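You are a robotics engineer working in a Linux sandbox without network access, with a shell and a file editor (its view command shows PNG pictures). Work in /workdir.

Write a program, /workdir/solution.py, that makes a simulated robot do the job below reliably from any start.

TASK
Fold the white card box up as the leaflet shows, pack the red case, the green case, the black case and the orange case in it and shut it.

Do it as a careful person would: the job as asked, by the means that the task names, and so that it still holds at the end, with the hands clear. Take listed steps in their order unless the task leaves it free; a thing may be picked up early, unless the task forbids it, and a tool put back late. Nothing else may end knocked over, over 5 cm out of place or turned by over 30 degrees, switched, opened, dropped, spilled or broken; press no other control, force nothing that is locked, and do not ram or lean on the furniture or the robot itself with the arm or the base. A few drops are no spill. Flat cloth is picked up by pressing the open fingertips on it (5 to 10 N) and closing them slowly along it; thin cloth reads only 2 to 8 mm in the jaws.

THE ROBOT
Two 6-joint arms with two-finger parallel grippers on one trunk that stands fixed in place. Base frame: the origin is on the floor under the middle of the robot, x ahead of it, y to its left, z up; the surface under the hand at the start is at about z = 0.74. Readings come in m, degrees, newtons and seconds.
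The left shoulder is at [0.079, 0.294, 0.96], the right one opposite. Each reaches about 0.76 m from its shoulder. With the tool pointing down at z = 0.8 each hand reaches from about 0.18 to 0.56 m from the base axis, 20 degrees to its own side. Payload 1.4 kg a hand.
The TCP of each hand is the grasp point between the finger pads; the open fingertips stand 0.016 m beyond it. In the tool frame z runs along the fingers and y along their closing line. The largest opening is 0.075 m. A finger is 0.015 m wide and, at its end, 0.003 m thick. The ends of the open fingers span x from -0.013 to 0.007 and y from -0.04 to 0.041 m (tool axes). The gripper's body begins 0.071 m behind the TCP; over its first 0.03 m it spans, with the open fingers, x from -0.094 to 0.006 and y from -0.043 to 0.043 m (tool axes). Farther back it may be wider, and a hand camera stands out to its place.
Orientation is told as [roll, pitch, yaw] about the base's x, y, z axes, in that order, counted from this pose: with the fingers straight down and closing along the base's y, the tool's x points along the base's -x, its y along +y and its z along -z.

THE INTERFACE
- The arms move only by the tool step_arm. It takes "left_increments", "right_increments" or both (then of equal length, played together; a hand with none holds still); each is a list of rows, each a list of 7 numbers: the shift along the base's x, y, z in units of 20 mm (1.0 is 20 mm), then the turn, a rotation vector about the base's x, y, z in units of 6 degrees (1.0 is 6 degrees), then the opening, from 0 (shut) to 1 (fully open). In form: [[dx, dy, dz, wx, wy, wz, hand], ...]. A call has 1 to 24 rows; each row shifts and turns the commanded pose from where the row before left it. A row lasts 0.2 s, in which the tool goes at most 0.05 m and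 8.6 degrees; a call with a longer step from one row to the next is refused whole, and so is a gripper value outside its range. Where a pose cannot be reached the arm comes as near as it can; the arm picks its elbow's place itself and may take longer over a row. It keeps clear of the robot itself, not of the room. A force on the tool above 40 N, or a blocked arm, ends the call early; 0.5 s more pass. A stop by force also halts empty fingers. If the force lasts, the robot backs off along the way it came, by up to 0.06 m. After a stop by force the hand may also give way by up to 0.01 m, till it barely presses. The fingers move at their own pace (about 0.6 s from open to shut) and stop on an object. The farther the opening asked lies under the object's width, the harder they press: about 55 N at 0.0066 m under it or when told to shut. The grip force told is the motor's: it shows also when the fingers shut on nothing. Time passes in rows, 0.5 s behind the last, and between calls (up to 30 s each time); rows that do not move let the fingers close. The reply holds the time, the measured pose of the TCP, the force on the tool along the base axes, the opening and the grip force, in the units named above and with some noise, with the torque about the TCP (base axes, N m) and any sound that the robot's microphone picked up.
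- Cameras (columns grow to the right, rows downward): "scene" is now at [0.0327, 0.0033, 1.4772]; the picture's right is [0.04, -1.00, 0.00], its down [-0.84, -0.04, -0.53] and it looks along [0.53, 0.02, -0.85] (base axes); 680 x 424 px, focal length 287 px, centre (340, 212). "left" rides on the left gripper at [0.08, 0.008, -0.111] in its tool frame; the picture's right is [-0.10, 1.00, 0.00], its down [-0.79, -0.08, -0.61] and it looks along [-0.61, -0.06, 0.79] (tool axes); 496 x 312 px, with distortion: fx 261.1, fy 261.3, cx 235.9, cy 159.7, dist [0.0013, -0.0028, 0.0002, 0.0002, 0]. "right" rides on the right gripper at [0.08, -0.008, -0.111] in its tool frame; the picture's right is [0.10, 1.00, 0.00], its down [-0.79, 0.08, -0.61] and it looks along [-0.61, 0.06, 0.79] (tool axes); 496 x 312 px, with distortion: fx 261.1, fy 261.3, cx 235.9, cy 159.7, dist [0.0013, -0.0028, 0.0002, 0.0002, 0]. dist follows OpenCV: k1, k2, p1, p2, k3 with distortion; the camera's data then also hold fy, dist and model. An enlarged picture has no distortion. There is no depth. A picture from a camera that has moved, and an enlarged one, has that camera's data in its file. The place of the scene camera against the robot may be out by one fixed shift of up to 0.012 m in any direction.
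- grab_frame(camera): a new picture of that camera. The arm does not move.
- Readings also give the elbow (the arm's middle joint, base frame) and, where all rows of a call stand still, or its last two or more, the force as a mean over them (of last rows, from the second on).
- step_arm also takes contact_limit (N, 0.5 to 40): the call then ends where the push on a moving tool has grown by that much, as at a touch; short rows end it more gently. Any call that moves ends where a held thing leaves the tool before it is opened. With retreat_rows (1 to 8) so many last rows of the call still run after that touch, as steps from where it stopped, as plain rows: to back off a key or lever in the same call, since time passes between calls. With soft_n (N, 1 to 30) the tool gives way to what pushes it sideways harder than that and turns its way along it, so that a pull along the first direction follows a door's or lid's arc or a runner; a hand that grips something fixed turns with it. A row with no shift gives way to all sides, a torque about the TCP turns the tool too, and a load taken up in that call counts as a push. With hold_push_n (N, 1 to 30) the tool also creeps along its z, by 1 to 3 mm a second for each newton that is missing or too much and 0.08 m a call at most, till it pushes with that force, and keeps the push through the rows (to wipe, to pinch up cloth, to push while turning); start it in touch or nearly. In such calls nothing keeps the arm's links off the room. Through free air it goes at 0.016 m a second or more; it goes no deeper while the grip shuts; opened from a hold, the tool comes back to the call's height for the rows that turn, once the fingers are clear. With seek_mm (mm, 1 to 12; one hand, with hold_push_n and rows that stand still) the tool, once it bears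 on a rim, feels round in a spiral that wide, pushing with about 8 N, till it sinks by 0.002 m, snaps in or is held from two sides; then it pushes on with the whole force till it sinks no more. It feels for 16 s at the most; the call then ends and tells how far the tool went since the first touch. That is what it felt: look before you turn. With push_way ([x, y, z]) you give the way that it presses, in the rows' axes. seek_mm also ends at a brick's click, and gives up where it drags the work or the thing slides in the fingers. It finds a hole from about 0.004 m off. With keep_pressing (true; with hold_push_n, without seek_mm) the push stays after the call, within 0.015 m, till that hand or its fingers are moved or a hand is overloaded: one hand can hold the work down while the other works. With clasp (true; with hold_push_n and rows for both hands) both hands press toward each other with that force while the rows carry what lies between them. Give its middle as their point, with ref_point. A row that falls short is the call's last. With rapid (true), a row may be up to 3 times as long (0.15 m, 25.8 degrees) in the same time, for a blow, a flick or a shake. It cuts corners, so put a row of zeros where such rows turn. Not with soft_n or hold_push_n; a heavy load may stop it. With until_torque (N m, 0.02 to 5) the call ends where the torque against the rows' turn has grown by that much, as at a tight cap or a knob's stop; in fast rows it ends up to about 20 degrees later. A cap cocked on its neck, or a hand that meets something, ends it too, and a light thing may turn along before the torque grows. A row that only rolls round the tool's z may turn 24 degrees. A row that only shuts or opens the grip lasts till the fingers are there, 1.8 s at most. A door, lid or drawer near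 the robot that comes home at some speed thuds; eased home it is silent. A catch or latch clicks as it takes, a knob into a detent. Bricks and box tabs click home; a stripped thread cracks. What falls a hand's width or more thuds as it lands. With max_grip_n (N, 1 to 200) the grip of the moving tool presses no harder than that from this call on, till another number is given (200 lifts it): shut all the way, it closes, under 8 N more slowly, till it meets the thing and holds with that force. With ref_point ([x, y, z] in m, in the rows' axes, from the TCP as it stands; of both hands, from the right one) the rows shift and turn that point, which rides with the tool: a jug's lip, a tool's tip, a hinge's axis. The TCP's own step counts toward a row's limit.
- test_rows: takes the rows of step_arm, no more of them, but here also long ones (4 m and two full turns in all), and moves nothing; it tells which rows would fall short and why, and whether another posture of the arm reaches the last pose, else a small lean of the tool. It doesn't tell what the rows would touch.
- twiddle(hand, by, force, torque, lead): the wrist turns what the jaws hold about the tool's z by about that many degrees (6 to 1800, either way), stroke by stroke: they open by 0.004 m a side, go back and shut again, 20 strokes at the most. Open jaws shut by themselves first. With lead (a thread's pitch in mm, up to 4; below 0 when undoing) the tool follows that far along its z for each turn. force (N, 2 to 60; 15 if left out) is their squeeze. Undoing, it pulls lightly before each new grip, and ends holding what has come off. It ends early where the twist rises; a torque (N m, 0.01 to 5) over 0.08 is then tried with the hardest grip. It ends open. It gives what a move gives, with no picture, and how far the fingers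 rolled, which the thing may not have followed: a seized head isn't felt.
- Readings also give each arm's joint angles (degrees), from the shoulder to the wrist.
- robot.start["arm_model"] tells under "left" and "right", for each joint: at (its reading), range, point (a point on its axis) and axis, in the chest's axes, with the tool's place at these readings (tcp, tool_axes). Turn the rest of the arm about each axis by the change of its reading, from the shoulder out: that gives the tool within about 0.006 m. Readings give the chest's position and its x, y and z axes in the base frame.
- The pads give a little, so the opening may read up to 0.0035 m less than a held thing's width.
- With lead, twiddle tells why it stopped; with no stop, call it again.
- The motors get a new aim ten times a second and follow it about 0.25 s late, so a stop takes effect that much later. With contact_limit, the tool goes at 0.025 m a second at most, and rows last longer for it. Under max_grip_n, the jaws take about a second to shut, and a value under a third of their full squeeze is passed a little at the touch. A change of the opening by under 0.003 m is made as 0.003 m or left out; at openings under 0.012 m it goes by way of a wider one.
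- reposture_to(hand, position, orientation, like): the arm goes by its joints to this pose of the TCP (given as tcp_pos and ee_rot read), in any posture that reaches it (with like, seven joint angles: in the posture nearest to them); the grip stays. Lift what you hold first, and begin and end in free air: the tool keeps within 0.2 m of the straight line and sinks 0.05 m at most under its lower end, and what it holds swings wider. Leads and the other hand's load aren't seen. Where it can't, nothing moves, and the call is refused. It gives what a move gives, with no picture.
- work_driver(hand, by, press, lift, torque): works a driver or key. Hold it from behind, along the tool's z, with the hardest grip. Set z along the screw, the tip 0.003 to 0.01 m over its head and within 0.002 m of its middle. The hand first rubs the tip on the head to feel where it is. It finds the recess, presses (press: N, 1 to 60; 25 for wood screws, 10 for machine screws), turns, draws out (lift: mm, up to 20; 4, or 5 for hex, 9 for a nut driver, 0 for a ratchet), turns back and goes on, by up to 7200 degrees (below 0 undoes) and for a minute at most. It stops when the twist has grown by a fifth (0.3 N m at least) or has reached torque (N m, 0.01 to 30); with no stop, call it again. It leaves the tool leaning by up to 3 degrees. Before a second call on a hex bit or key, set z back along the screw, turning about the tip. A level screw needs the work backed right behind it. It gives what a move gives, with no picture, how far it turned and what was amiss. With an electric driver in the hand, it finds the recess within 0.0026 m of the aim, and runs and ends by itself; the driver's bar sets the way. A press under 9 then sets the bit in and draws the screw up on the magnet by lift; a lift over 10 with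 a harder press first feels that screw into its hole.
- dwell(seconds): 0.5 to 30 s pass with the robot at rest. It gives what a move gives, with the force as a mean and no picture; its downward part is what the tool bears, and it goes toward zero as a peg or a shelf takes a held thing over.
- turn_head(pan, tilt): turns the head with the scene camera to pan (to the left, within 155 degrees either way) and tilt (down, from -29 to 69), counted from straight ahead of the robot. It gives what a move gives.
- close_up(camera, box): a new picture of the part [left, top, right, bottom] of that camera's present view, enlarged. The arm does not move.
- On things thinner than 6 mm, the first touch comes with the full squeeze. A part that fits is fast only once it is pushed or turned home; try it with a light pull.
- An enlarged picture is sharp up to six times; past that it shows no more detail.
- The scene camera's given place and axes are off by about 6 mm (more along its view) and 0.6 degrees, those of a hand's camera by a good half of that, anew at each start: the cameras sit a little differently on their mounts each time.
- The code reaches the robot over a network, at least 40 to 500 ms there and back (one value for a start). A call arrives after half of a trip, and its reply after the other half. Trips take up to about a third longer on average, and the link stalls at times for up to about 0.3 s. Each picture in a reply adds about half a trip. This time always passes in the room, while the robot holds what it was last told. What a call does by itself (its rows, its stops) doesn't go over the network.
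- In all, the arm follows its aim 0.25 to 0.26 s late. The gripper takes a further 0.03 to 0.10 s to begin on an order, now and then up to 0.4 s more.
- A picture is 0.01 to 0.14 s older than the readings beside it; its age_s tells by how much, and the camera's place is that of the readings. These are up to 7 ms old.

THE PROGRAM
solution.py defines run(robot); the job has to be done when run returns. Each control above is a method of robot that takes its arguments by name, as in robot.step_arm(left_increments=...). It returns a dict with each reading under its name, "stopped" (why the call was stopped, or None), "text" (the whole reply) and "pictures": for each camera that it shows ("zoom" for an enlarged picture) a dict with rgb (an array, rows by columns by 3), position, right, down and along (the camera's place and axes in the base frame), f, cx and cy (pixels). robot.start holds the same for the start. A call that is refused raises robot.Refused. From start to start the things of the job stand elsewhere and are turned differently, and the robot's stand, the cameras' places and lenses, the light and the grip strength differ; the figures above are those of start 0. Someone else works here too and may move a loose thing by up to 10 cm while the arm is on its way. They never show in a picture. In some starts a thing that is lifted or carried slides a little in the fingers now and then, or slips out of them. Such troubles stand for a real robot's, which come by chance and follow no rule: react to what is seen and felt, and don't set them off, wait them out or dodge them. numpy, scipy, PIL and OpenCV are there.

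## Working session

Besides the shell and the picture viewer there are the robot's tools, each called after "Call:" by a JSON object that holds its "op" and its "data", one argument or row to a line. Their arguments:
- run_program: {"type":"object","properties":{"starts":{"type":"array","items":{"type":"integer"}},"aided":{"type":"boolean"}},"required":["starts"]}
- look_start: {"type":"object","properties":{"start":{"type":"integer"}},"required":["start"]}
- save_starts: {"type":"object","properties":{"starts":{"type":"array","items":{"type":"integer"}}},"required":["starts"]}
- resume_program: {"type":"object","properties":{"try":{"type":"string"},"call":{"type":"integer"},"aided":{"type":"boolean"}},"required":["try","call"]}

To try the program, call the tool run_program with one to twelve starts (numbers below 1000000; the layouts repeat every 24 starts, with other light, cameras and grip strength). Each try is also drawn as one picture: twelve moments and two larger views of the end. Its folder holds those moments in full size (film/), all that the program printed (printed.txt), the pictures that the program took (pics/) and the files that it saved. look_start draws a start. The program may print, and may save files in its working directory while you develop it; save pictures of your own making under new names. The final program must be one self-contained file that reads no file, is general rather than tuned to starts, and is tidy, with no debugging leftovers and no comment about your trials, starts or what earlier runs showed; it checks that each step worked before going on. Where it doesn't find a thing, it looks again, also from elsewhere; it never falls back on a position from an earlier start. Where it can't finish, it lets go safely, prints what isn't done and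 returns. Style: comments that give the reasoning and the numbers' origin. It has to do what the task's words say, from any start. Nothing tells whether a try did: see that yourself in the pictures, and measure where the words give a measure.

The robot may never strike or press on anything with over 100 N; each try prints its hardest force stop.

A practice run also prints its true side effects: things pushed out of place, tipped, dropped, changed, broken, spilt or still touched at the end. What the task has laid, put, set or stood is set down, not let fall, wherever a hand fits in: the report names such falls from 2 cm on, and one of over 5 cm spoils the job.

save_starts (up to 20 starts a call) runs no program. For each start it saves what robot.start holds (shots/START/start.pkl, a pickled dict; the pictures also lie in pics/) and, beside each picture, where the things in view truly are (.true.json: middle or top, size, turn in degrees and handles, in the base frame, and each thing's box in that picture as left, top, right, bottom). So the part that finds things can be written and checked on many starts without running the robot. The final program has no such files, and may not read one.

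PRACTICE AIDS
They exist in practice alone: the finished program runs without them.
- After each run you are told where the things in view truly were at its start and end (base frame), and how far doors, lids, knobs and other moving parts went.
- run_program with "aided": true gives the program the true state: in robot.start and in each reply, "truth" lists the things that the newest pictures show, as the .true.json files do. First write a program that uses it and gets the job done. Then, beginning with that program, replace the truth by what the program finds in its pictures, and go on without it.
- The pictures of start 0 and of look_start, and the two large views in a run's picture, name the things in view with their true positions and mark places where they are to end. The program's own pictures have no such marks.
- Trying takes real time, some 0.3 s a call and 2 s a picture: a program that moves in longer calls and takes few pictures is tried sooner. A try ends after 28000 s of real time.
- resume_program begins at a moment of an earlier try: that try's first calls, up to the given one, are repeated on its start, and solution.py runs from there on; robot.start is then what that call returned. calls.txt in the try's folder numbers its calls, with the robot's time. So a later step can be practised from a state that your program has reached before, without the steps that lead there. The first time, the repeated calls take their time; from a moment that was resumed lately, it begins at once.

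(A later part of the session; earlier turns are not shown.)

```bash
cd /workdir; cat src/c_see.py src/d_cal.py src/e_model.py
```

```text
# ---------------------------------------------------------------- the box
# Box frame: origin on the table under the middle of the floor, x toward the lid, y to the left,
# z up. The outline is the left half of the flat blank in mm, measured on an enlarged picture.

HALF = np.array([
    (-151.5, 0), (-151.5, 30.2), (-154.6, 32), (-154.6, 63), (-151.5, 65.5), (-151.5, 80.8), (-111.5, 84),
    (-104.7, 84), (-104.7, 87), (-58.5, 87), (-58.5, 90), (-113, 90), (-113, 117.8), (-93.3, 127.5),
    (-58.5, 127.5), (-58.5, 129.5), (58.5, 129.5), (58.5, 127.5), (89, 127.5), (108.8, 117.6), (108.8, 90),
    (58.5, 90), (58.5, 86.5), (104.7, 86.5), (104.7, 82.5), (111.5, 82.5), (112.3, 88.7), (116.5, 95.2),
    (125, 103), (135.5, 109.8), (149, 116.6), (197, 116.6), (210.3, 82.5), (216.5, 82.5), (216.5, 77.3),
    (251.3, 65), (251.3, 0)]) / 1000
OUTLINE = np.vstack([HALF, (HALF * [1, -1])[-2:0:-1]])
CARD = 0.003      # height of the flat card's upper face


def rim_points(polygon, step=0.004, shortest=0.008, trim=0.003):
    """Points along a polygon's sides, and the outward normals there."""
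    x, y = polygon.T
    sense = np.sign(np.sum(x * np.roll(y, -1) - y * np.roll(x, -1)))
    points, normals = [], []
    for a, b in zip(polygon, np.roll(polygon, -1, 0)):
        length = np.linalg.norm(b - a)
        if length >= shortest:
            t = (b - a) / length
            for s in np.linspace(trim, length - trim, int((length - 2 * trim) / step) + 1):
                points.append(a + t * s)
                normals.append(sense * np.array([t[1], -t[0]]))
    return np.array(points), np.array(normals)


def blank_rim():
    """The blank's rim against the table, without the narrow slits beside the ears."""
    p, n = rim_points(OUTLINE)
    keep = ~((abs(abs(p[:, 1]) - 0.088) < 0.004) & (abs(n[:, 1]) > 0.9) & (p[:, 0] < 0.11))
    return np.c_[p, np.full(len(p), CARD)][keep], np.c_[n, np.zeros(len(n))][keep]


class Frame:
    """A place and turn on the table."""

    def __init__(self, x, y, yaw):
        self.x, self.y, self.yaw = x, y, wrap(yaw)
        self.origin, self.R = np.array([x, y, TABLE]), rot_z(yaw)

    def __call__(self, *point):
        return self.origin + np.asarray(point[0] if len(point) == 1 else point, float) @ self.R.T

    def local(self, point):
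        return (np.asarray(point) - self.origin) @ self.R

    def __repr__(self):
        return f"({self.x:.4f}, {self.y:.4f}, {deg(self.yaw):.1f} deg)"


# ---------------------------------------------------------------- pictures

class View:
    """A picture and the camera that took it."""

    def __init__(self, picture):
        self.rgb = picture["rgb"]
        self.smooth = cv2.GaussianBlur(self.rgb.astype(np.float32), (0, 0), 0.7)
        self.place = np.array(picture["position"], float)
        u, _, v = np.linalg.svd(np.array([picture["right"], picture["down"], picture["along"]]).T)
        self.axes = u @ v
        self.f = np.array([picture["f"], picture.get("fy", picture["f"])])
        self.centre = np.array([picture["cx"], picture["cy"]])
        self.dist = picture.get("dist")

    def pixel(self, points, place=None, axes=None):
        d = (np.asarray(points) - (self.place if place is None else place)) @ (self.axes if axes is None else axes)
        depth = np.maximum(d[..., 2], 1e-3)
        x, y = d[..., 0] / depth, d[..., 1] / depth
        if self.dist is not None:
            k1, k2, p1, p2, k3 = self.dist
            r = np.minimum(x * x + y * y, 2.0)
            g = 1 + r * (k1 + r * (k2 + r * k3))
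            x, y = x * g + 2 * p1 * x * y + p2 * (r + 2 * x * x), y * g + p1 * (r + 2 * y * y) + 2 * p2 * x * y
        return np.stack([x, y], -1) * self.f + self.centre

    def inside(self, uv, border=4):
        return ((uv > border) & (uv < np.array(self.rgb.shape[1::-1]) - border)).all(-1)

    def colour(self, uv):
        uv = (uv - 0.5).astype(np.float32)
        return cv2.remap(self.smooth, uv[..., 0], uv[..., 1], cv2.INTER_LINEAR)

    def top_view(self, x, y, z):
        """The picture laid on a level grid; what lies outside it is black."""
        X, Y = np.meshgrid(x, y, indexing="ij")
        return self.colour(self.pixel(np.stack([X, Y, np.full_like(X, z)], -1)))

    def rim(self, points, normals, reach):
        """Seek the step from card to table across each rim point: found?, pixel, pixel normal."""
        uv = self.pixel(points)
        along = self.pixel(points + 0.001 * np.cross(normals, [0, 0, 1.0])) - uv
        n = along[:, ::-1] * [1, -1]
        n /= np.linalg.norm(n, axis=1)[:, None] + 1e-9
        n *= np.sign((n * (self.pixel(points + 0.001 * normals) - uv)).sum(1))[:, None]
        t = np.arange(-reach - 3, reach + 3.01, 0.5)
        profile = self.colour(uv[:, None] + n[:, None] * t[None, :, None])
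        drop = np.zeros(profile.shape[:2])
        drop[:, 2:-2] = profile[:, :-4, 0] - profile[:, 4:, 0]
        valid = drop * (blueness(np.roll(profile, -6, 1)) > 0.12)
        valid[:, :6] = valid[:, -6:] = 0
        k, i = np.clip(valid.argmax(1), 1, len(t) - 2), np.arange(len(uv))
        a, b, c = drop[i, k - 1], drop[i, k], drop[i, k + 1]
        peak = t[k] + 0.5 * np.clip(0.5 * (a - c) / np.minimum(a - 2 * b + c, -1e-6), -1, 1)
        return self.inside(uv) & (valid[i, k] > 12), uv + n * peak[:, None], n


def blueness(rgb):
    """About 0.35 on the blue table and near 0 on card, arms and walls."""
    return (rgb[..., 2] - rgb[..., 0]) / (rgb[..., 2] + rgb[..., 0] + 10)


def find_blank(view):
    """Slide and turn the outline over a top view: card inside it, table around it."""
    cell = 0.004
    x, y = np.arange(-0.05, 1.0, cell), np.arange(-0.65, 0.65, cell)
    top = view.top_view(x, y, TABLE + CARD)
    table = blueness(top) > 0.17
    card = ~table & (top[..., 0] > 2.0 * np.median(top[table][:, 0]))
    seen = card.astype(np.float32) - table
    half, best = 68, (-1, None)
    for yaw in rad(np.arange(0, 360, 3)):
        shape = np.zeros((2 * half + 1,) * 2, np.uint8)
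        corners = (OUTLINE - [0.05, 0]) @ rot_z(yaw)[:2, :2].T / cell + half
        cv2.fillPoly(shape, [np.round(corners[:, ::-1] * 16).astype(np.int32)], 1, shift=4)
        ring = cv2.dilate(shape, np.ones((7, 7), np.uint8)) - shape
        band = shape - cv2.erode(shape, np.ones((7, 7), np.uint8))
        pattern = (0.2 * shape / shape.sum() + 0.4 * band / band.sum() - 0.4 * ring / ring.sum()).astype(np.float32)
        _, score, _, (j, i) = cv2.minMaxLoc(cv2.matchTemplate(seen, pattern, cv2.TM_CCORR))
        if score > best[0]:
            best = (score, Frame(x[i + half] - 0.05 * np.cos(yaw), y[j + half] - 0.05 * np.sin(yaw), yaw))
    return best


def fit_camera(view, frame, reaches):
    """Move the view's camera till the blank's rim fits; gives the number of points that agree."""
    points, normals = blank_rim()
    points, normals = frame(points), normals @ frame.R.T
    for reach in reaches:
        found, uv, n = view.rim(points, normals, reach)
        if found.sum() < 30:
            return 0

        def misses(x):
            seen = view.pixel(points[found], view.place + x[:3], turn(x[3:]) @ view.axes)
            return np.r_[((seen - uv[found]) * n[found]).sum(1), x[:3] / 0.02, x[3:] / 0.1]

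        fit = least_squares(misses, np.zeros(6), loss="cauchy", f_scale=max(0.4, reach / 6), x_scale=0.01)
        view.place, view.axes = view.place + fit.x[:3], turn(fit.x[3:]) @ view.axes
    view.spread = np.linalg.inv(fit.jac.T @ fit.jac) * 0.4 ** 2
    return int((abs(fit.fun[:-6]) < 0.7).sum())


def finger_apex(view, guess):
    """The outermost point of a dark fingertip that stands before the white card."""
    scale = view.f[0] / 261
    x0, y0 = np.maximum(guess - 26 * scale, 0).astype(int)
    x1, y1 = (guess + 26 * scale).astype(int)
    grey = cv2.resize(view.smooth[y0:y1, x0:x1].mean(2), None, fx=4, fy=4, interpolation=cv2.INTER_CUBIC)
    dark, light = np.percentile(grey, [3, 70])
    parts, _ = ndi.label(grey < (dark + light) / 2)
    rows, columns = np.nonzero(parts == np.bincount(parts[-1], minlength=2)[1:].argmax() + 1)
    if len(rows) == 0 or light < 1.6 * dark:
        return None
    return np.array([x0 + (columns[rows < rows.min() + 6 * scale].mean() + 0.5) / 4, y0 + rows.min() / 4])


# ---------------------------------------------------------------- finding one's place

APEX = np.array([[0.006, 0.0385, -0.0005], [0.006, -0.0385, -0.0005]])   # open fingertips in a hand picture
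PARK = {h: (np.array([0.27, 0.40 * SIDE[h], 0.93]), DOWN) for h in HANDS}


class Eyes(Body):
    """The body with its cameras, and the calibration of both on the flat blank."""

    def __init__(self, robot):
        super().__init__(robot)
        self.mount = {}
        for h in HANDS:
            view, (p, R) = View(robot.start["pictures"][h]), self.arm[h].told
            self.mount[h] = ((view.place - p) @ R, R.T @ view.axes)
        self.scene_error = np.zeros(6)
        self.overview = self.corrected(View(robot.start["pictures"]["scene"]), "scene")

    def corrected(self, view, camera):
        if camera == "scene":
            view.place = view.place + self.scene_error[:3]
            view.axes = turn(self.scene_error[3:]) @ view.axes
        else:
            p, R = self.arm[camera].pose()
            view.place, view.axes = p + R @ self.mount[camera][0], R @ self.mount[camera][1]
        return view

    def look(self, camera, box=None):
        if box is None:
            picture = self.robot.grab_frame(camera=camera)["pictures"][camera]
        else:
            picture = self.robot.close_up(camera=camera, box=[int(b) for b in box])["pictures"]["zoom"]
        view = self.corrected(View(picture), camera)
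        if camera == "scene" and box is None:
            self.overview = view
        return view

    def look_at(self, points, border=6):
        """An enlarged scene picture that holds these points."""
        uv = self.overview.pixel(np.atleast_2d(points))
        size = np.array(self.overview.rgb.shape[1::-1])
        middle, half = (uv.min(0) + uv.max(0)) / 2, (uv.max(0) - uv.min(0)) / 2 + border
        half = size * min(max((half / size).max(), 1 / 12), 0.5)
        middle = np.clip(middle, half, size - half)
        return self.look("scene", np.r_[middle - half, middle + half])

    def park(self, hands=HANDS):
        self.travel({h: Way(*PARK[h]) for h in hands})

    def calibrate(self):
        """Joint offsets, camera mounts and the blank's place, from views of the flat blank."""
        score, frame = find_blank(self.look("scene"))
        print('blank', score, frame)
        scene = self.look_at(frame(np.c_[OUTLINE, np.zeros(len(OUTLINE))]), 10)
        told = (scene.place, scene.axes)
        print('scene', fit_camera(scene, frame, (14, 8, 4, 3)))
        shots, tips = [], {}
        for h in HANDS:
            s = SIDE[h]
            middle = frame(0.03, 0, 0)
            for i, (yaw, pitch, roll, height) in enumerate([(-30, -10, 0, .10), (0, -5, 22, .12), (20, -22, -10, .11), (-45, -25, -15, .13), (-85, -10, 0, .11), (-70, -5, 25, .13), (-40, 12, 0, .12)]):
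                R = from_angles(s * roll, pitch, s * yaw)
                sight = R @ self.mount[h][1] @ unit([0, -0.2, 1])
                eye = middle + sight * (height + 0.12) / sight[2]
                p = eye - R @ self.mount[h][0]
                toward = unit([0.06 - p[0], 0.3 * s - p[1], 0])
                while spare(h, p, R) < 8 and np.linalg.norm(p[:2] - middle[:2]) < 0.2:
                    p = p + 0.01 * toward
                if spare(h, p, R) < 8:
                    continue
                self.travel({h: Way(p, R, GAP)})
                view = self.look(h)
                count = fit_camera(view, frame, (30, 15, 8, 4, 3))
                print(h, i, count, p, self.arm[h].miss() * 1000)
                if count > 60:
                    shots.append((h, self.arm[h].q, self.arm[h].way.copy(), frame.local(view.place), frame.R.T @ view.axes, view.spread))
                if h not in tips:
                    view = self.look(h, (140, 100, 340, 225))
                    p, R = self.arm[h].pose()
                    found = [finger_apex(view, uv) for uv in view.pixel(p + APEX @ R.T)]
                    if all(uv is not None for uv in found):
                        tips[h] = (np.array(found) - view.centre) / view.f
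            self.park([h])
        self.raw = (shots, tips, dict(self.mount), frame)
        x = solve_calibration(shots, tips, self.mount, frame)
        for h, part in zip(HANDS, x[:24].reshape(2, 12)):
            self.arm[h].offset = part[:6]
            self.mount[h] = (self.mount[h][0] + part[6:9], turn(part[9:]) @ self.mount[h][1])
            self.arm[h].goal = Way(*self.arm[h].pose(), self.arm[h].goal.gap)
        self.box = Frame(*x[24:27])
        place, axes = self.box(frame.local(scene.place)), self.box.R @ frame.R.T @ scene.axes
        self.scene_error = np.r_[place - told[0], turn_vector(axes @ told[1].T)]
        print('box', self.box, 'scene', self.scene_error[:3] * 1000, deg(self.scene_error[3:]))


def solve_calibration(shots, tips, mounts, frame):
    def misses(x, raw=False):
        box, out, plain = Frame(*x[24:27]), [], []
        parts = dict(zip(HANDS, x[:24].reshape(2, 12)))
        eye = {h: (mounts[h][0] + parts[h][6:9], turn(parts[h][9:]) @ mounts[h][1]) for h in HANDS}
        for (h, q, way, place, axes, _), weight in zip(shots, weights):
            p, R = forward(h, q + parts[h][:6] + sag(h, q))
            miss = np.r_[p + R @ eye[h][0] - box(place), turn_vector(R @ eye[h][1] @ (box.R @ axes).T)]
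            out.append(weight @ miss)
            plain.append(np.r_[miss[:3] * 1000, deg(miss[3:])])
        for h, seen in tips.items():
            d = (APEX - eye[h][0]) @ eye[h][1]
            out.append((d[:, :2] / d[:, 2:] - seen).ravel() / 0.002)
        if raw:
            return np.array(plain), out[len(shots):]
        prior = np.r_[np.full(6, 0.03), np.full(3, 0.004), np.full(3, 0.007)]
        return np.r_[np.concatenate(out), x[:24] / np.r_[prior, prior]]

    weights = []
    for h, q, _, place, _, spread in shots:
        points, axes, _, _ = chain(h, q)
        play = np.c_[np.cross(axes, frame(place) - points), axes].T * rad([0.15, 0.08, 0.08, 0.1, 0.1, 0.1])
        weights.append(np.linalg.cholesky(np.linalg.inv(spread + play @ play.T + np.diag([3e-4] * 3 + [1e-3] * 3) ** 2)).T)
    fit = least_squares(misses, np.r_[np.zeros(24), frame.x, frame.y, frame.yaw], loss="soft_l1", f_scale=2, x_scale=0.01)
    plain, tip = misses(fit.x, True)
    print('cal rms', plain.std(0), tip)
    for part in fit.x[:24].reshape(2, 12):
        print('  ', deg(part[:6]), part[6:9] * 1000, deg(part[9:]))
    return fit.x


# ---------------------------------------------------------------- the box's panels
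# Each panel: parent, middle of its crease, the way it extends from there, and its outline when
# flat (mm). The creases lie in the middle of the card's thickness.

def mirrored(half):
    return half + [(u, -v) for u, v in half[::-1]]


def box_panels():
    panels = {
        "floor": (None, (0, 0), (1, 0), mirrored([(-61.5, 86.5), (61.5, 86.5)])),
        "front wall": ("floor", (-61.5, 0), (-1, 0), mirrored([(-104.5, 87), (-61.5, 87)])),
        "wall top": ("front wall", (-104.5, 0), (-1, 0), mirrored([(-111.5, 84), (-104.5, 84)])),
        "inner wall": ("wall top", (-111.5, 0), (-1, 0), mirrored([(-151.5, 80.8), (-111.5, 84)])),
        "back wall": ("floor", (61.5, 0), (1, 0), mirrored([(61.5, 86.5), (104.5, 86.5)])),
        "lid": ("back wall", (104.5, 0), (1, 0), mirrored([(104.5, 82.5), (216.5, 82.5)])),
        "flap": ("lid", (216.5, 0), (1, 0), mirrored([(216.5, 77.3), (251.3, 65)]))}
    for name, s in SIDE.items():
        for part, (parent, crease, out, outline) in {
            "side": ("floor", (0, 86.5), (0, 1), [(-58.5, 86.5), (-58.5, 129.5), (58.5, 129.5), (58.5, 86.5)]),
            "front ear": (name + " side", (-58.5, 108.7), (-1, 0),
                          [(-58.5, 90), (-113, 90), (-113, 117.8), (-93.3, 127.5), (-58.5, 127.5)]),
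            "back ear": (name + " side", (58.5, 108.7), (1, 0),
                         [(58.5, 127.5), (89, 127.5), (108.8, 117.6), (108.8, 90), (58.5, 90)]),
            "wing": ("lid", (173, 82.5), (0, 1), [(111.5, 82.5), (116.5, 95.2), (125, 103), (135.5, 109.8),
                                                  (149, 116.6), (197, 116.6), (210.3, 82.5)])}.items():
            flip = np.array([1, s])
            panels[f"{name} {part}"] = (parent, crease * flip, out * flip, outline * flip)
    return {name: (parent, np.r_[crease, 1.5] / 1000, np.r_[out, 0.0], np.c_[outline, np.full(len(outline), 1.5)] / 1000)
            for name, (parent, crease, out, outline) in panels.items()}


PANELS = box_panels()


def family(name):
    """A panel and all that hang on it."""
    return [name] + [n for child in PANELS if PANELS[child][0] == name for n in family(child)]


def folding(name, angles):
    """Turn and shift that take a panel from the flat blank to its place at these crease angles."""
    parent, crease, out, _ = PANELS[name]
    if parent is None:
        return np.eye(3), np.zeros(3)
    R, t = folding(parent, angles)
    bend = turn(np.cross(out, [0, 0, 1.0]) * rad(angles.get(name, 0)))
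    return R @ bend, R @ (crease - bend @ crease) + t


def folded(name, points, angles):
    R, t = folding(name, angles)
    return points @ R.T + t


def standing_edges(angles, leave=()):
    """Points along the panels' edges that stand clear of the table, in the box frame."""
    points = np.vstack([folded(name, np.c_[(p := rim_points(outline[:, :2], 0.008, 0.004, 0)[0]), np.full(len(p), CARD / 2)], angles)
                        for name, (_, _, _, outline) in PANELS.items() if name not in leave])
    return points[points[:, 2] > 0.006]
```

```bash
cd /workdir; cat src/f_plan.py src/g_fold.py src/h_ears.py
```

```text
# ---------------------------------------------------------------- keeping clear

def balls(hand, way):
    """Centres and radii of balls round the arm at a waypoint, the fingers' ends left out.

    There are two sets of centres: the true pose, and the command that lies beyond it under a
    push. The robot's own check for self-contact goes by the command.
    """
    g = way.gap * 500
    on_tool = np.array([(-45, 0, -112, 50), (-45, 0, -150, 38), (80, 0, -127, 24), (35, 0, -125, 14)] + [
        ball for s in (1, -1) for ball in
        [(-10, s * (g + 3), -25, 16), (-22, s * (g + 8), -55, 28), (-40, s * (g + 8), -95, 32)]]) / 1000

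    def centres(q):
        joints, _, p, R = chain(hand, q)
        links = [joints[a] + t * (joints[a + 1] - joints[a])
                 for a, parts in ((1, (0.6,)), (2, (0, .2, .4, .6, .8)), (3, (0, .5, 1))) for t in parts]
        return np.vstack([p + on_tool[:, :3] @ R.T, links])

    q = inverse(hand, way.p, way.R)
    true = centres(q)
    told = centres(q + bending(hand, q, way)) if way.push.any() else true
    return np.array([true, told]), np.r_[on_tool[:, 3], np.array([40, 50, 40, 40, 45, 55, 55, 55, 55]) / 1000]


def all_balls(hand, ways):
    parts = [balls(hand, w) for w in ways]
    return np.concatenate([c for c, _ in parts], axis=1), np.concatenate([r for _, r in parts])


def apart(a, b):
    return (np.linalg.norm(a[0][:, :, None] - b[0][:, None], axis=3) - a[1][:, None] - b[1]).min()


def finger_room(way, points):
    """About how far the nearest of these points is from the hand."""
    if len(points) == 0:
        return 1.0
    x, y, z = ((points - way.p) @ way.R).T
    y, back = abs(y) - way.gap / 2, -z
    thickness = np.interp(back, [0, 0.028, 0.08], [0.002, 0.007, 0.025])
    finger = np.max([z, x - 0.007, (-0.005 - back - x) * 0.7, -0.09 - x, y - thickness, -y], axis=0)
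    body = np.max([0.085 - back, x - 0.01, -0.096 - x, y - 0.04], axis=0)
    camera = np.linalg.norm(np.c_[x - 0.08, y + way.gap / 2, z + 0.127], axis=1) - 0.026
    return min(finger.min(), body.min(), camera.min())


def room(hand, way, points=()):
    """The least margin (m) to joint limits, the robot's own plate, the table and these points."""
    joints = spare(hand, way.p, way.R) - 2
    if joints < 0:
        return -1.0
    centres, radii = balls(hand, way)
    plate = np.hypot(np.maximum(centres[..., 0] - 0.155, 0), np.maximum(centres[..., 2] - 0.895, 0)) - radii
    table = (centres[0, :, 2] - radii)[:4] - TABLE - 0.025
    return min(joints * 0.002, plate.min(), table.min(), finger_room(way, points))


def tool_at(point, R, gap=0.0, finger=0, push=(0, 0, 0)):
    """The waypoint that puts the lowest corner of a fingertip (0: of both, shut) at a point."""
    corner = np.array([-0.006 * np.clip(R[2, 0] / 0.1, -1, 1), finger * gap / 2, 0])
    return Way(point - R @ corner, R, gap, push)


def other(hand):
    return HANDS[hand == "left"]


class Hands(Eyes):
    """Moves from place to place, and the hold on the box."""

    angles = {}

    def obstacles(self, leave=()):
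        return self.box(standing_edges(self.angles, leave))

    def safe_height(self):
        return max(TABLE + 0.06, self.obstacles()[:, 2].max(initial=0) + 0.035)

    def swing(self, hand, a, b):
        """Waypoints from a to b with the joints turning evenly."""
        qa, qb = inverse(hand, a.p, a.R), inverse(hand, b.p, b.R)
        count = int(deg(abs(qb - qa).max()) / 4) + 1
        ways = []
        for t in np.arange(1, count + 1) / count:
            p, R = forward(hand, qa + t * (qb - qa))
            p[2] = max(p[2], a.p[2] + t * (b.p[2] - a.p[2]))
            ways.append(Way(p, R, a.gap + t * (b.gap - a.gap)))
        return ways

    def raised(self, hand, way):
        """The same pose, higher than the box; drawn in toward the shoulder if the arm is too short."""
        p = np.r_[way.p[:2], max(way.p[2], self.safe_height())]
        for _ in range(20):
            if spare(hand, p, way.R) > 1:
                break
            p = p + 0.005 * unit([0.06 - p[0], 0.3 * SIDE[hand] - p[1], 0])
        return Way(p, way.R, way.gap)

    def routes(self, hand, start, end):
        """Ways up, across and down: direct, drawn aside, and by the parking place."""
        first, last = self.raised(hand, start), self.raised(hand, end)
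        aside = [self.raised(hand, Way(w.p + [0, 0.06 * SIDE[hand], 0], w.R, w.gap)) for w in (first, last)]
        for stops in ([], aside, [Way(*PARK[hand], end.gap)]):
            if all(spare(hand, w.p, w.R) > 0 for w in stops):
                across = [w for a, b in zip([first] + stops, stops + [last]) for w in self.swing(hand, a, b)]
                yield [first] + across + [Way(end.p, end.R, end.gap)]

    def flights(self, ends):
        """Paths that take one hand or both to their waypoints, together or in turn: the roomiest first."""
        options = {h: self.routes(h, self.arm[h].goal, ends[h]) if h in ends else [[self.arm[h].goal]] for h in HANDS}
        options = [[(r, [balls(h, w) for w in r], min([room(h, w) for w in r[1:-2]] + [0.0])) for r in o] for h, o in options.items()]
        found = []
        for (left, left_balls, left_room), (right, right_balls, right_room) in product(*options):
            n, m = len(left), len(right)
            orders = [(np.linspace(0, n - 1, max(n, m)).round(), np.linspace(0, m - 1, max(n, m)).round()),
                      (np.arange(n + m - 1), np.arange(n + m - 1) - n + 1), (np.arange(n + m - 1) - m + 1, np.arange(n + m - 1))]
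            for i, k in orders[:3 if len(ends) == 2 else 1]:
                i, k = np.clip(i, 0, n - 1).astype(int), np.clip(k, 0, m - 1).astype(int)
                gaps = [apart(left_balls[a], right_balls[b]) for a, b in zip(i[::2], k[::2])]
                tight = np.sum(np.maximum(0.05 - np.array(gaps), 0) ** 2)
                paths = {"left": [left[a] for a in i], "right": [right[b] for b in k]}
                found.append((10 * tight - left_room - right_room + 2e-4 * len(i), {h: paths[h] for h in ends}))
        return [paths for _, paths in sorted(found, key=lambda option: option[0])]

    def allowed(self, paths, then=None):
        """Ask the robot whether it would pass through these poses, each hand 3 mm nearer to the other."""
        rows = {}
        for h in paths:
            count = min(len(paths[h]), 24 - len(then[h]) if then else 24)
            ways = [paths[h][i] for i in np.linspace(0, len(paths[h]) - 1, count).round().astype(int)] + (then[h] if then else [])
            rows[h + "_increments"] = self.arm[h].trial_rows(ways, [0, -0.003 * SIDE[h] * bool(then), 0])
        try:
            text = self.robot.test_rows(**rows)["text"]
        except self.robot.Refused as e:
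            print(e)
            return False
        if "fall short" in text: print('      ', text[:20], text[text.index('('):][:80])
        return "fall short" not in text

    def plan_flight(self, ends, then=None, tries=8):
        return next((paths for paths in self.flights(ends)[:tries] if self.allowed(paths, then)), None)

    def fly(self, ends):
        paths = self.plan_flight(ends)
        if paths is None:
            raise Trouble("no free way for the arms")
        self.travel(paths)

    def park(self, hands=HANDS):
        """Hands out of the head camera's way."""
        ends = {h: Way(*PARK[h], self.arm[h].goal.gap) for h in hands if np.linalg.norm(self.arm[h].goal.p - PARK[h][0]) > 0.01}
        if ends:
            self.fly(ends)

    def plan_hold(self, hand, spots, work, force=16):
        """The pose for pressing on one of these spots that keeps farthest from the other hand's work."""
        points = self.obstacles()
        busy = all_balls(other(hand), work)
        best = (-1, None)
        for rank, spot in enumerate(spots):
            for yaw in range(-120, 121, 30):
                for roll in (-35, -20, 0, 20, 35):
                    for pitch in (-25, -12, 0, 15):
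                        way = tool_at(self.box(*spot, CARD), from_angles(roll, pitch, yaw), push=(0, 0, -force))
                        margin = min(room(hand, way, points), 0.015)
                        if margin > max(best[0] - 0.003, -0.02):
                            gap = apart(balls(hand, way), busy)
                            score = min(margin, gap) + 0.05 * min(gap, 0.05) - 2e-5 * np.hypot(roll, pitch) - 0.001 * rank
                            best = max(best, (score, way), key=lambda pair: pair[0])
        return best

    def hold(self, hand, way, work=None):
        """Press the box on the table with the shut fingers."""
        self.fly({hand: Way(way.p + [0, 0, 0.012], way.R, 0.0), **({other(hand): work} if work else {})})
        self.move({hand: [Way(way.p, way.R), way]}, step=0.005)

    def let_go(self, hand):
        self.move({hand: [Way(), Way(self.arm[hand].goal.p + [0, 0, 0.01])]})


# ---------------------------------------------------------------- folding a panel up from the table

class Crease:
    """Waypoints for one finger's inner face at a crease, in the upright plane across it."""

    def __init__(self, box, name, hand, flip, lean, along=0.0):
        _, middle, out, outline = PANELS[name]
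        self.name, self.hand, self.flip, self.lean, self.along = name, hand, flip, lean, along
        self.length = max(((PANELS[n][3] - middle) @ out).max() for n in family(name))
        self.lift = 1.2 * np.ptp(outline @ np.cross([0, 0, 1], out)) / self.length
        self.table, self.shift, self.rest = 0.0, 0.0, 0.0
        self.put(box)

    def put(self, box):
        _, middle, out, _ = PANELS[self.name]
        self.site = Frame(*box(middle)[:2], box.yaw + np.arctan2(out[1], out[0]))

    def at(self, r, z, push=(0, 0), tilt=9, gap=0.045):
        R = rot_y(rad(tilt)) @ rot_x(rad(-self.flip * self.lean)) @ from_angles(0, 0, -90 * self.flip)
        return tool_at(self.site(r + self.shift, self.along, z + self.table), self.site.R @ R, gap, self.flip, self.site.R @ [push[0], 0, push[1]])

    def finger(self, arm):
        """Where the working fingertip is: outward from the crease, and above the table."""
        p, R = arm.pose()
        r, _, z = self.site.local(2 * p - tool_at(p, R, arm.goal.gap, self.flip).p)
        return r - self.shift, z - self.table

    def strain(self, angle):
        """The share of its full resistance that the crease gives at an angle: it rests at 0.59 of its last bend beyond 14 degrees."""
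        return np.clip((angle - self.rest) / (0.7 * self.rest + 14), 0, 1)

    def edge(self, angle, depth=0.0, press=None):
        """The fingertip depth below the panel's edge, pressing toward the crease and lifting by friction."""
        c, s = np.cos(rad(angle)), np.sin(rad(angle))
        lift = self.lift * (self.strain(angle) if self.rest else min(1, 0.5 + angle / 20)) * (1 - angle / 500)
        push = (0, 0) if press is None else (-press * c - lift * s, -press * s + lift * c)
        return self.at(self.length * c + CARD / 2 * s - 0.1 * depth, self.length * s - depth, push)

    def down(self, angle, effort=1.0):
        """The fingertip on the panel's outer face, pushing about square to it.

        The push leans toward the crease while the panel is upright, so that the finger gets a
        deeper hold, and away from it later, so that the finger doesn't slide off backward.
        """
        c, s = np.cos(rad(angle)), np.sin(rad(angle))
        force, reach = effort * self.lift / 0.66, 0.66 * self.length
        inward = np.interp(angle, [90, 120, 160], [0.25, 0, -0.25])
        return self.at(reach * c + CARD / 2 * s, reach * s + CARD / 2 * (1 - c), force * np.array([-s - inward * c, c - inward * s]))

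    def outline(self, top):
        ways = [self.at(self.length + 0.012, 0), self.edge(25, 0, min(2 + 2.7 * self.lift, 15)), self.edge(min(top, 90), 0.012)]
        if top < 50:
            return ways[:2]
        if self.name == "front wall":
            return ways + [self.at(0.046, 0.01, tilt=-17), self.at(0.013, 0.047, tilt=0), self.at(0.006, 0.025, tilt=0)]
        return ways + [self.down(top)]


class Folder(Hands):
    def plan_fold(self, name, spots, top, alongs=(0.0,), force=16):
        """Choose hand and poses for a fold, and the other hand's hold."""
        points, options = self.obstacles(family(name)), []
        for hand in HANDS:
            for flip in (1, -1):
                for lean in (0, 12, 24, -12, -24):
                    for along in alongs:
                        crease = Crease(self.box, name, hand, flip, lean, along)
                        margin = min(min(room(hand, w, points) for w in crease.outline(top)), 0.012)
                        if margin > 0:
                            options.append((margin - 1e-4 * abs(lean), crease))
        options.sort(key=lambda option: -option[0])
        best = (-1, None, None)
        for hand in HANDS:
            for score, crease in [o for o in options if o[1].hand == hand][:2]:
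                margin, hold = self.plan_hold(other(hand), spots, crease.outline(top), force)
                if margin > 0:
                    best = max(best, (score + margin, crease, hold), key=lambda option: option[0])
        return best

    def reach_edge(self, crease, angle, depth):
        """Bring the fingertip to the edge of a panel that stands at this angle; a flat one along the table."""
        hand = crease.hand
        r, z = crease.length * np.cos(rad(angle)), crease.length * np.sin(rad(angle)) - depth
        down = 0 if angle else -2
        self.move({hand: [crease.at(r + 0.012, z), crease.at(r + 0.010, z, (0, down))]}, step=0.005)
        if down:
            crease.table += crease.finger(self.arm[hand])[1]
        self.move({hand: crease.at(r, z, (-1, down / 2))}, step=0.004)

    def pry(self, crease):
        """Bend a flat panel far enough that a gap stays under its edge."""
        hand, arm, length = crease.hand, self.arm[crease.hand], crease.length
        press = min(2 + 2.7 * crease.lift, 15)
        self.reach_edge(crease, 0, 0)
        self.move({hand: crease.at(length, 0, (-press, -2))})
        for angle in range(12, 66, 6):
            self.move({hand: [crease.edge(angle - d, 0, press) for d in ((8, 4, 0) if angle == 12 else (0,))]})
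            r, z = crease.finger(arm)
            if np.hypot(r, z) < length - 0.01:
                self.move({hand: [crease.at(r, z + 0.005), crease.at(length + 0.012, z + 0.005)]})
                return
            if z > length * np.sin(rad(36 if crease.name == 'wall top' else 25)):
                break
        self.move({hand: [crease.edge(4, 0, 0.7 * press), crease.at(length + 0.010, 0.004)]}, step=0.004)

    def bend(self, crease, start, top):
        """Get under the raised edge, push the panel on to top degrees, and ease it back.

        Let go at once, the panel snaps back and loses some of its set.
        """
        hand, length = crease.hand, crease.length
        depth = min(length * np.sin(rad(start)) - 0.001, 0.35 * length)
        crease.rest = start

        def lifting(angle):
            return crease.edge(angle, depth, crease.lift * np.interp(angle, [20, 60], [1.5, 0.3]))

        self.reach_edge(crease, start, depth)
        if start < 25:
            self.move({hand: lifting(start)}, step=0.004)
            crease.shift += np.clip(crease.finger(self.arm[hand])[0] - length * np.cos(rad(start + 5)), -0.006, 0.006)
        ways = [lifting(a) for a in np.arange(start, 60, 8.0)]
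        ways += [crease.down(a, crease.strain(a) * np.interp(a, [85, 115], [0.85, 1]))
                 for a in np.linspace(max(start, 80), min(top, 164), 9)]
        self.crease = crease
        done = self.follow(hand, dense(ways, 0.004))
        if done and top > 164:
            self.move({hand: crease.down(top, 1.7)}, step=0.0015)
            self.trace(hand)
        self.peek(crease.name)
        if done:
            crease.rest = 0.6 * (top - 12)
            self.move({hand: [crease.down(a, 0.8 * crease.strain(a)) for a in np.linspace(top - 10, crease.rest - 20, 6)]}, step=0.003)
        else:
            self.move({hand: Way(*self.arm[hand].pose())}, step=0.003)
        return done


# ---------------------------------------------------------------- the ears

class Gate:
    """The two fingers astride a side wall: the inner one sweeps the ear in, the outer one backs the wall."""

    # mm beyond the ear's crease and inward from the wall, opening, outward lean, push along and across
    SWEEP = [(40, -26, 20, 17, 0, 0), (40, 0, 20, 17, 0, 0.8), (33, 18, 24, 17, -0.6, 0.7), (20, 27, 55, 10, -1.2, 0),
             (2, 27, 60, 4, -1.4, -0.5), (-11, 26, 60, 3, -1.4, -0.6), (-12, 25, 28, 3, -1.4, 0), (-28, 25, 28, 3, -2.3, 0)]
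    PINCH = [(-28, 1.5, 0, 3, -1, 0)]
    BACK = [(-28, 25, 28, 3, 0, 0), (-12, 25, 28, 3, 0, 0), (-4, 28, 55, 3, 0, 0), (12, 28, 55, 3, 0, 0)]

    def __init__(self, name, hand, flip, pitch):
        self.name, self.hand, self.flip, self.pitch = name, hand, flip, pitch
        self.end, self.side = np.sign(PANELS[name][1][:2])

    def axes(self, beyond):
        """The tool's axes, and how far the finger's leading edge stands before its middle at the ear's top."""
        pitch = self.pitch * np.interp(beyond, [15, 40], [1, 0.4 if self.pitch > 15 else 1])
        R = rot_y(rad(self.end * pitch)) @ from_angles(0, 0, 90 - 90 * self.flip)
        rim = np.array([[6, 0, 0], [6, 0, -17], [-6, 0, 0], [-23, 0, -17]]) @ R.T
        return R, (-self.end * rim[:, 0]).max()

    def ways(self, box, table):
        """Waypoints by the inner finger's leading edge, its tip 22 mm above the table."""
        out = []
        for beyond, inward, gap, lean, along, across in table:
            R, lead = self.axes(beyond)
            R = rot_x(rad(-self.side * lean)) @ R
            point = np.array([self.end * (58.5 + beyond + lead), self.side * (86.5 - inward), 22])
            middle = (point + gap / 2 * self.side * R[:, 1] * np.sign(R[1, 1])) / 1000
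            out.append(Way(box(middle), box.R @ R, gap / 1000, box.R @ [self.end * along, -self.side * across, 0]))
        return out


class Ears(Folder):
    def plan_ear(self, name):
        points = self.obstacles(family(PANELS[name][0]))
        side = np.sign(PANELS[name][1][1])
        best = (-1, None, None)
        for hand in HANDS:
            options = []
            for flip in (1, -1):
                for pitch in (-20, -10, 0, 10, 20, 30):
                    gate = Gate(name, hand, flip, pitch)
                    ways = gate.ways(self.box, [Gate.SWEEP[i] for i in (0, 2, 3, 4, 7)])
                    margin = min(min(room(hand, w, points) for w in ways), 0.006)
                    options.append((margin - 5e-4 * gate.axes(0)[1] - 5e-5 * abs(pitch), margin, gate, ways))
            score, margin, gate, ways = max(options, key=lambda option: option[0])
            if margin > 0:
                margin, hold = self.plan_hold(other(hand), [(0, -0.04 * side), (0, -0.02 * side)], ways)
                if margin > 0:
                    best = max(best, (score + margin, gate, hold), key=lambda option: option[0])
        return best

    def sweep_ear(self, gate, first=0):
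        hand, ways = gate.hand, gate.ways(self.box, Gate.SWEEP[first:])
        self.fly({hand: ways[0]})
        self.move({hand: ways[1:]}, step=0.006)

        self.move({hand: gate.ways(self.box, Gate.PINCH)}, step=0.003, rest=2, max_grip_n=15)

        self.move({hand: gate.ways(self.box, Gate.BACK)}, step=0.004)
```

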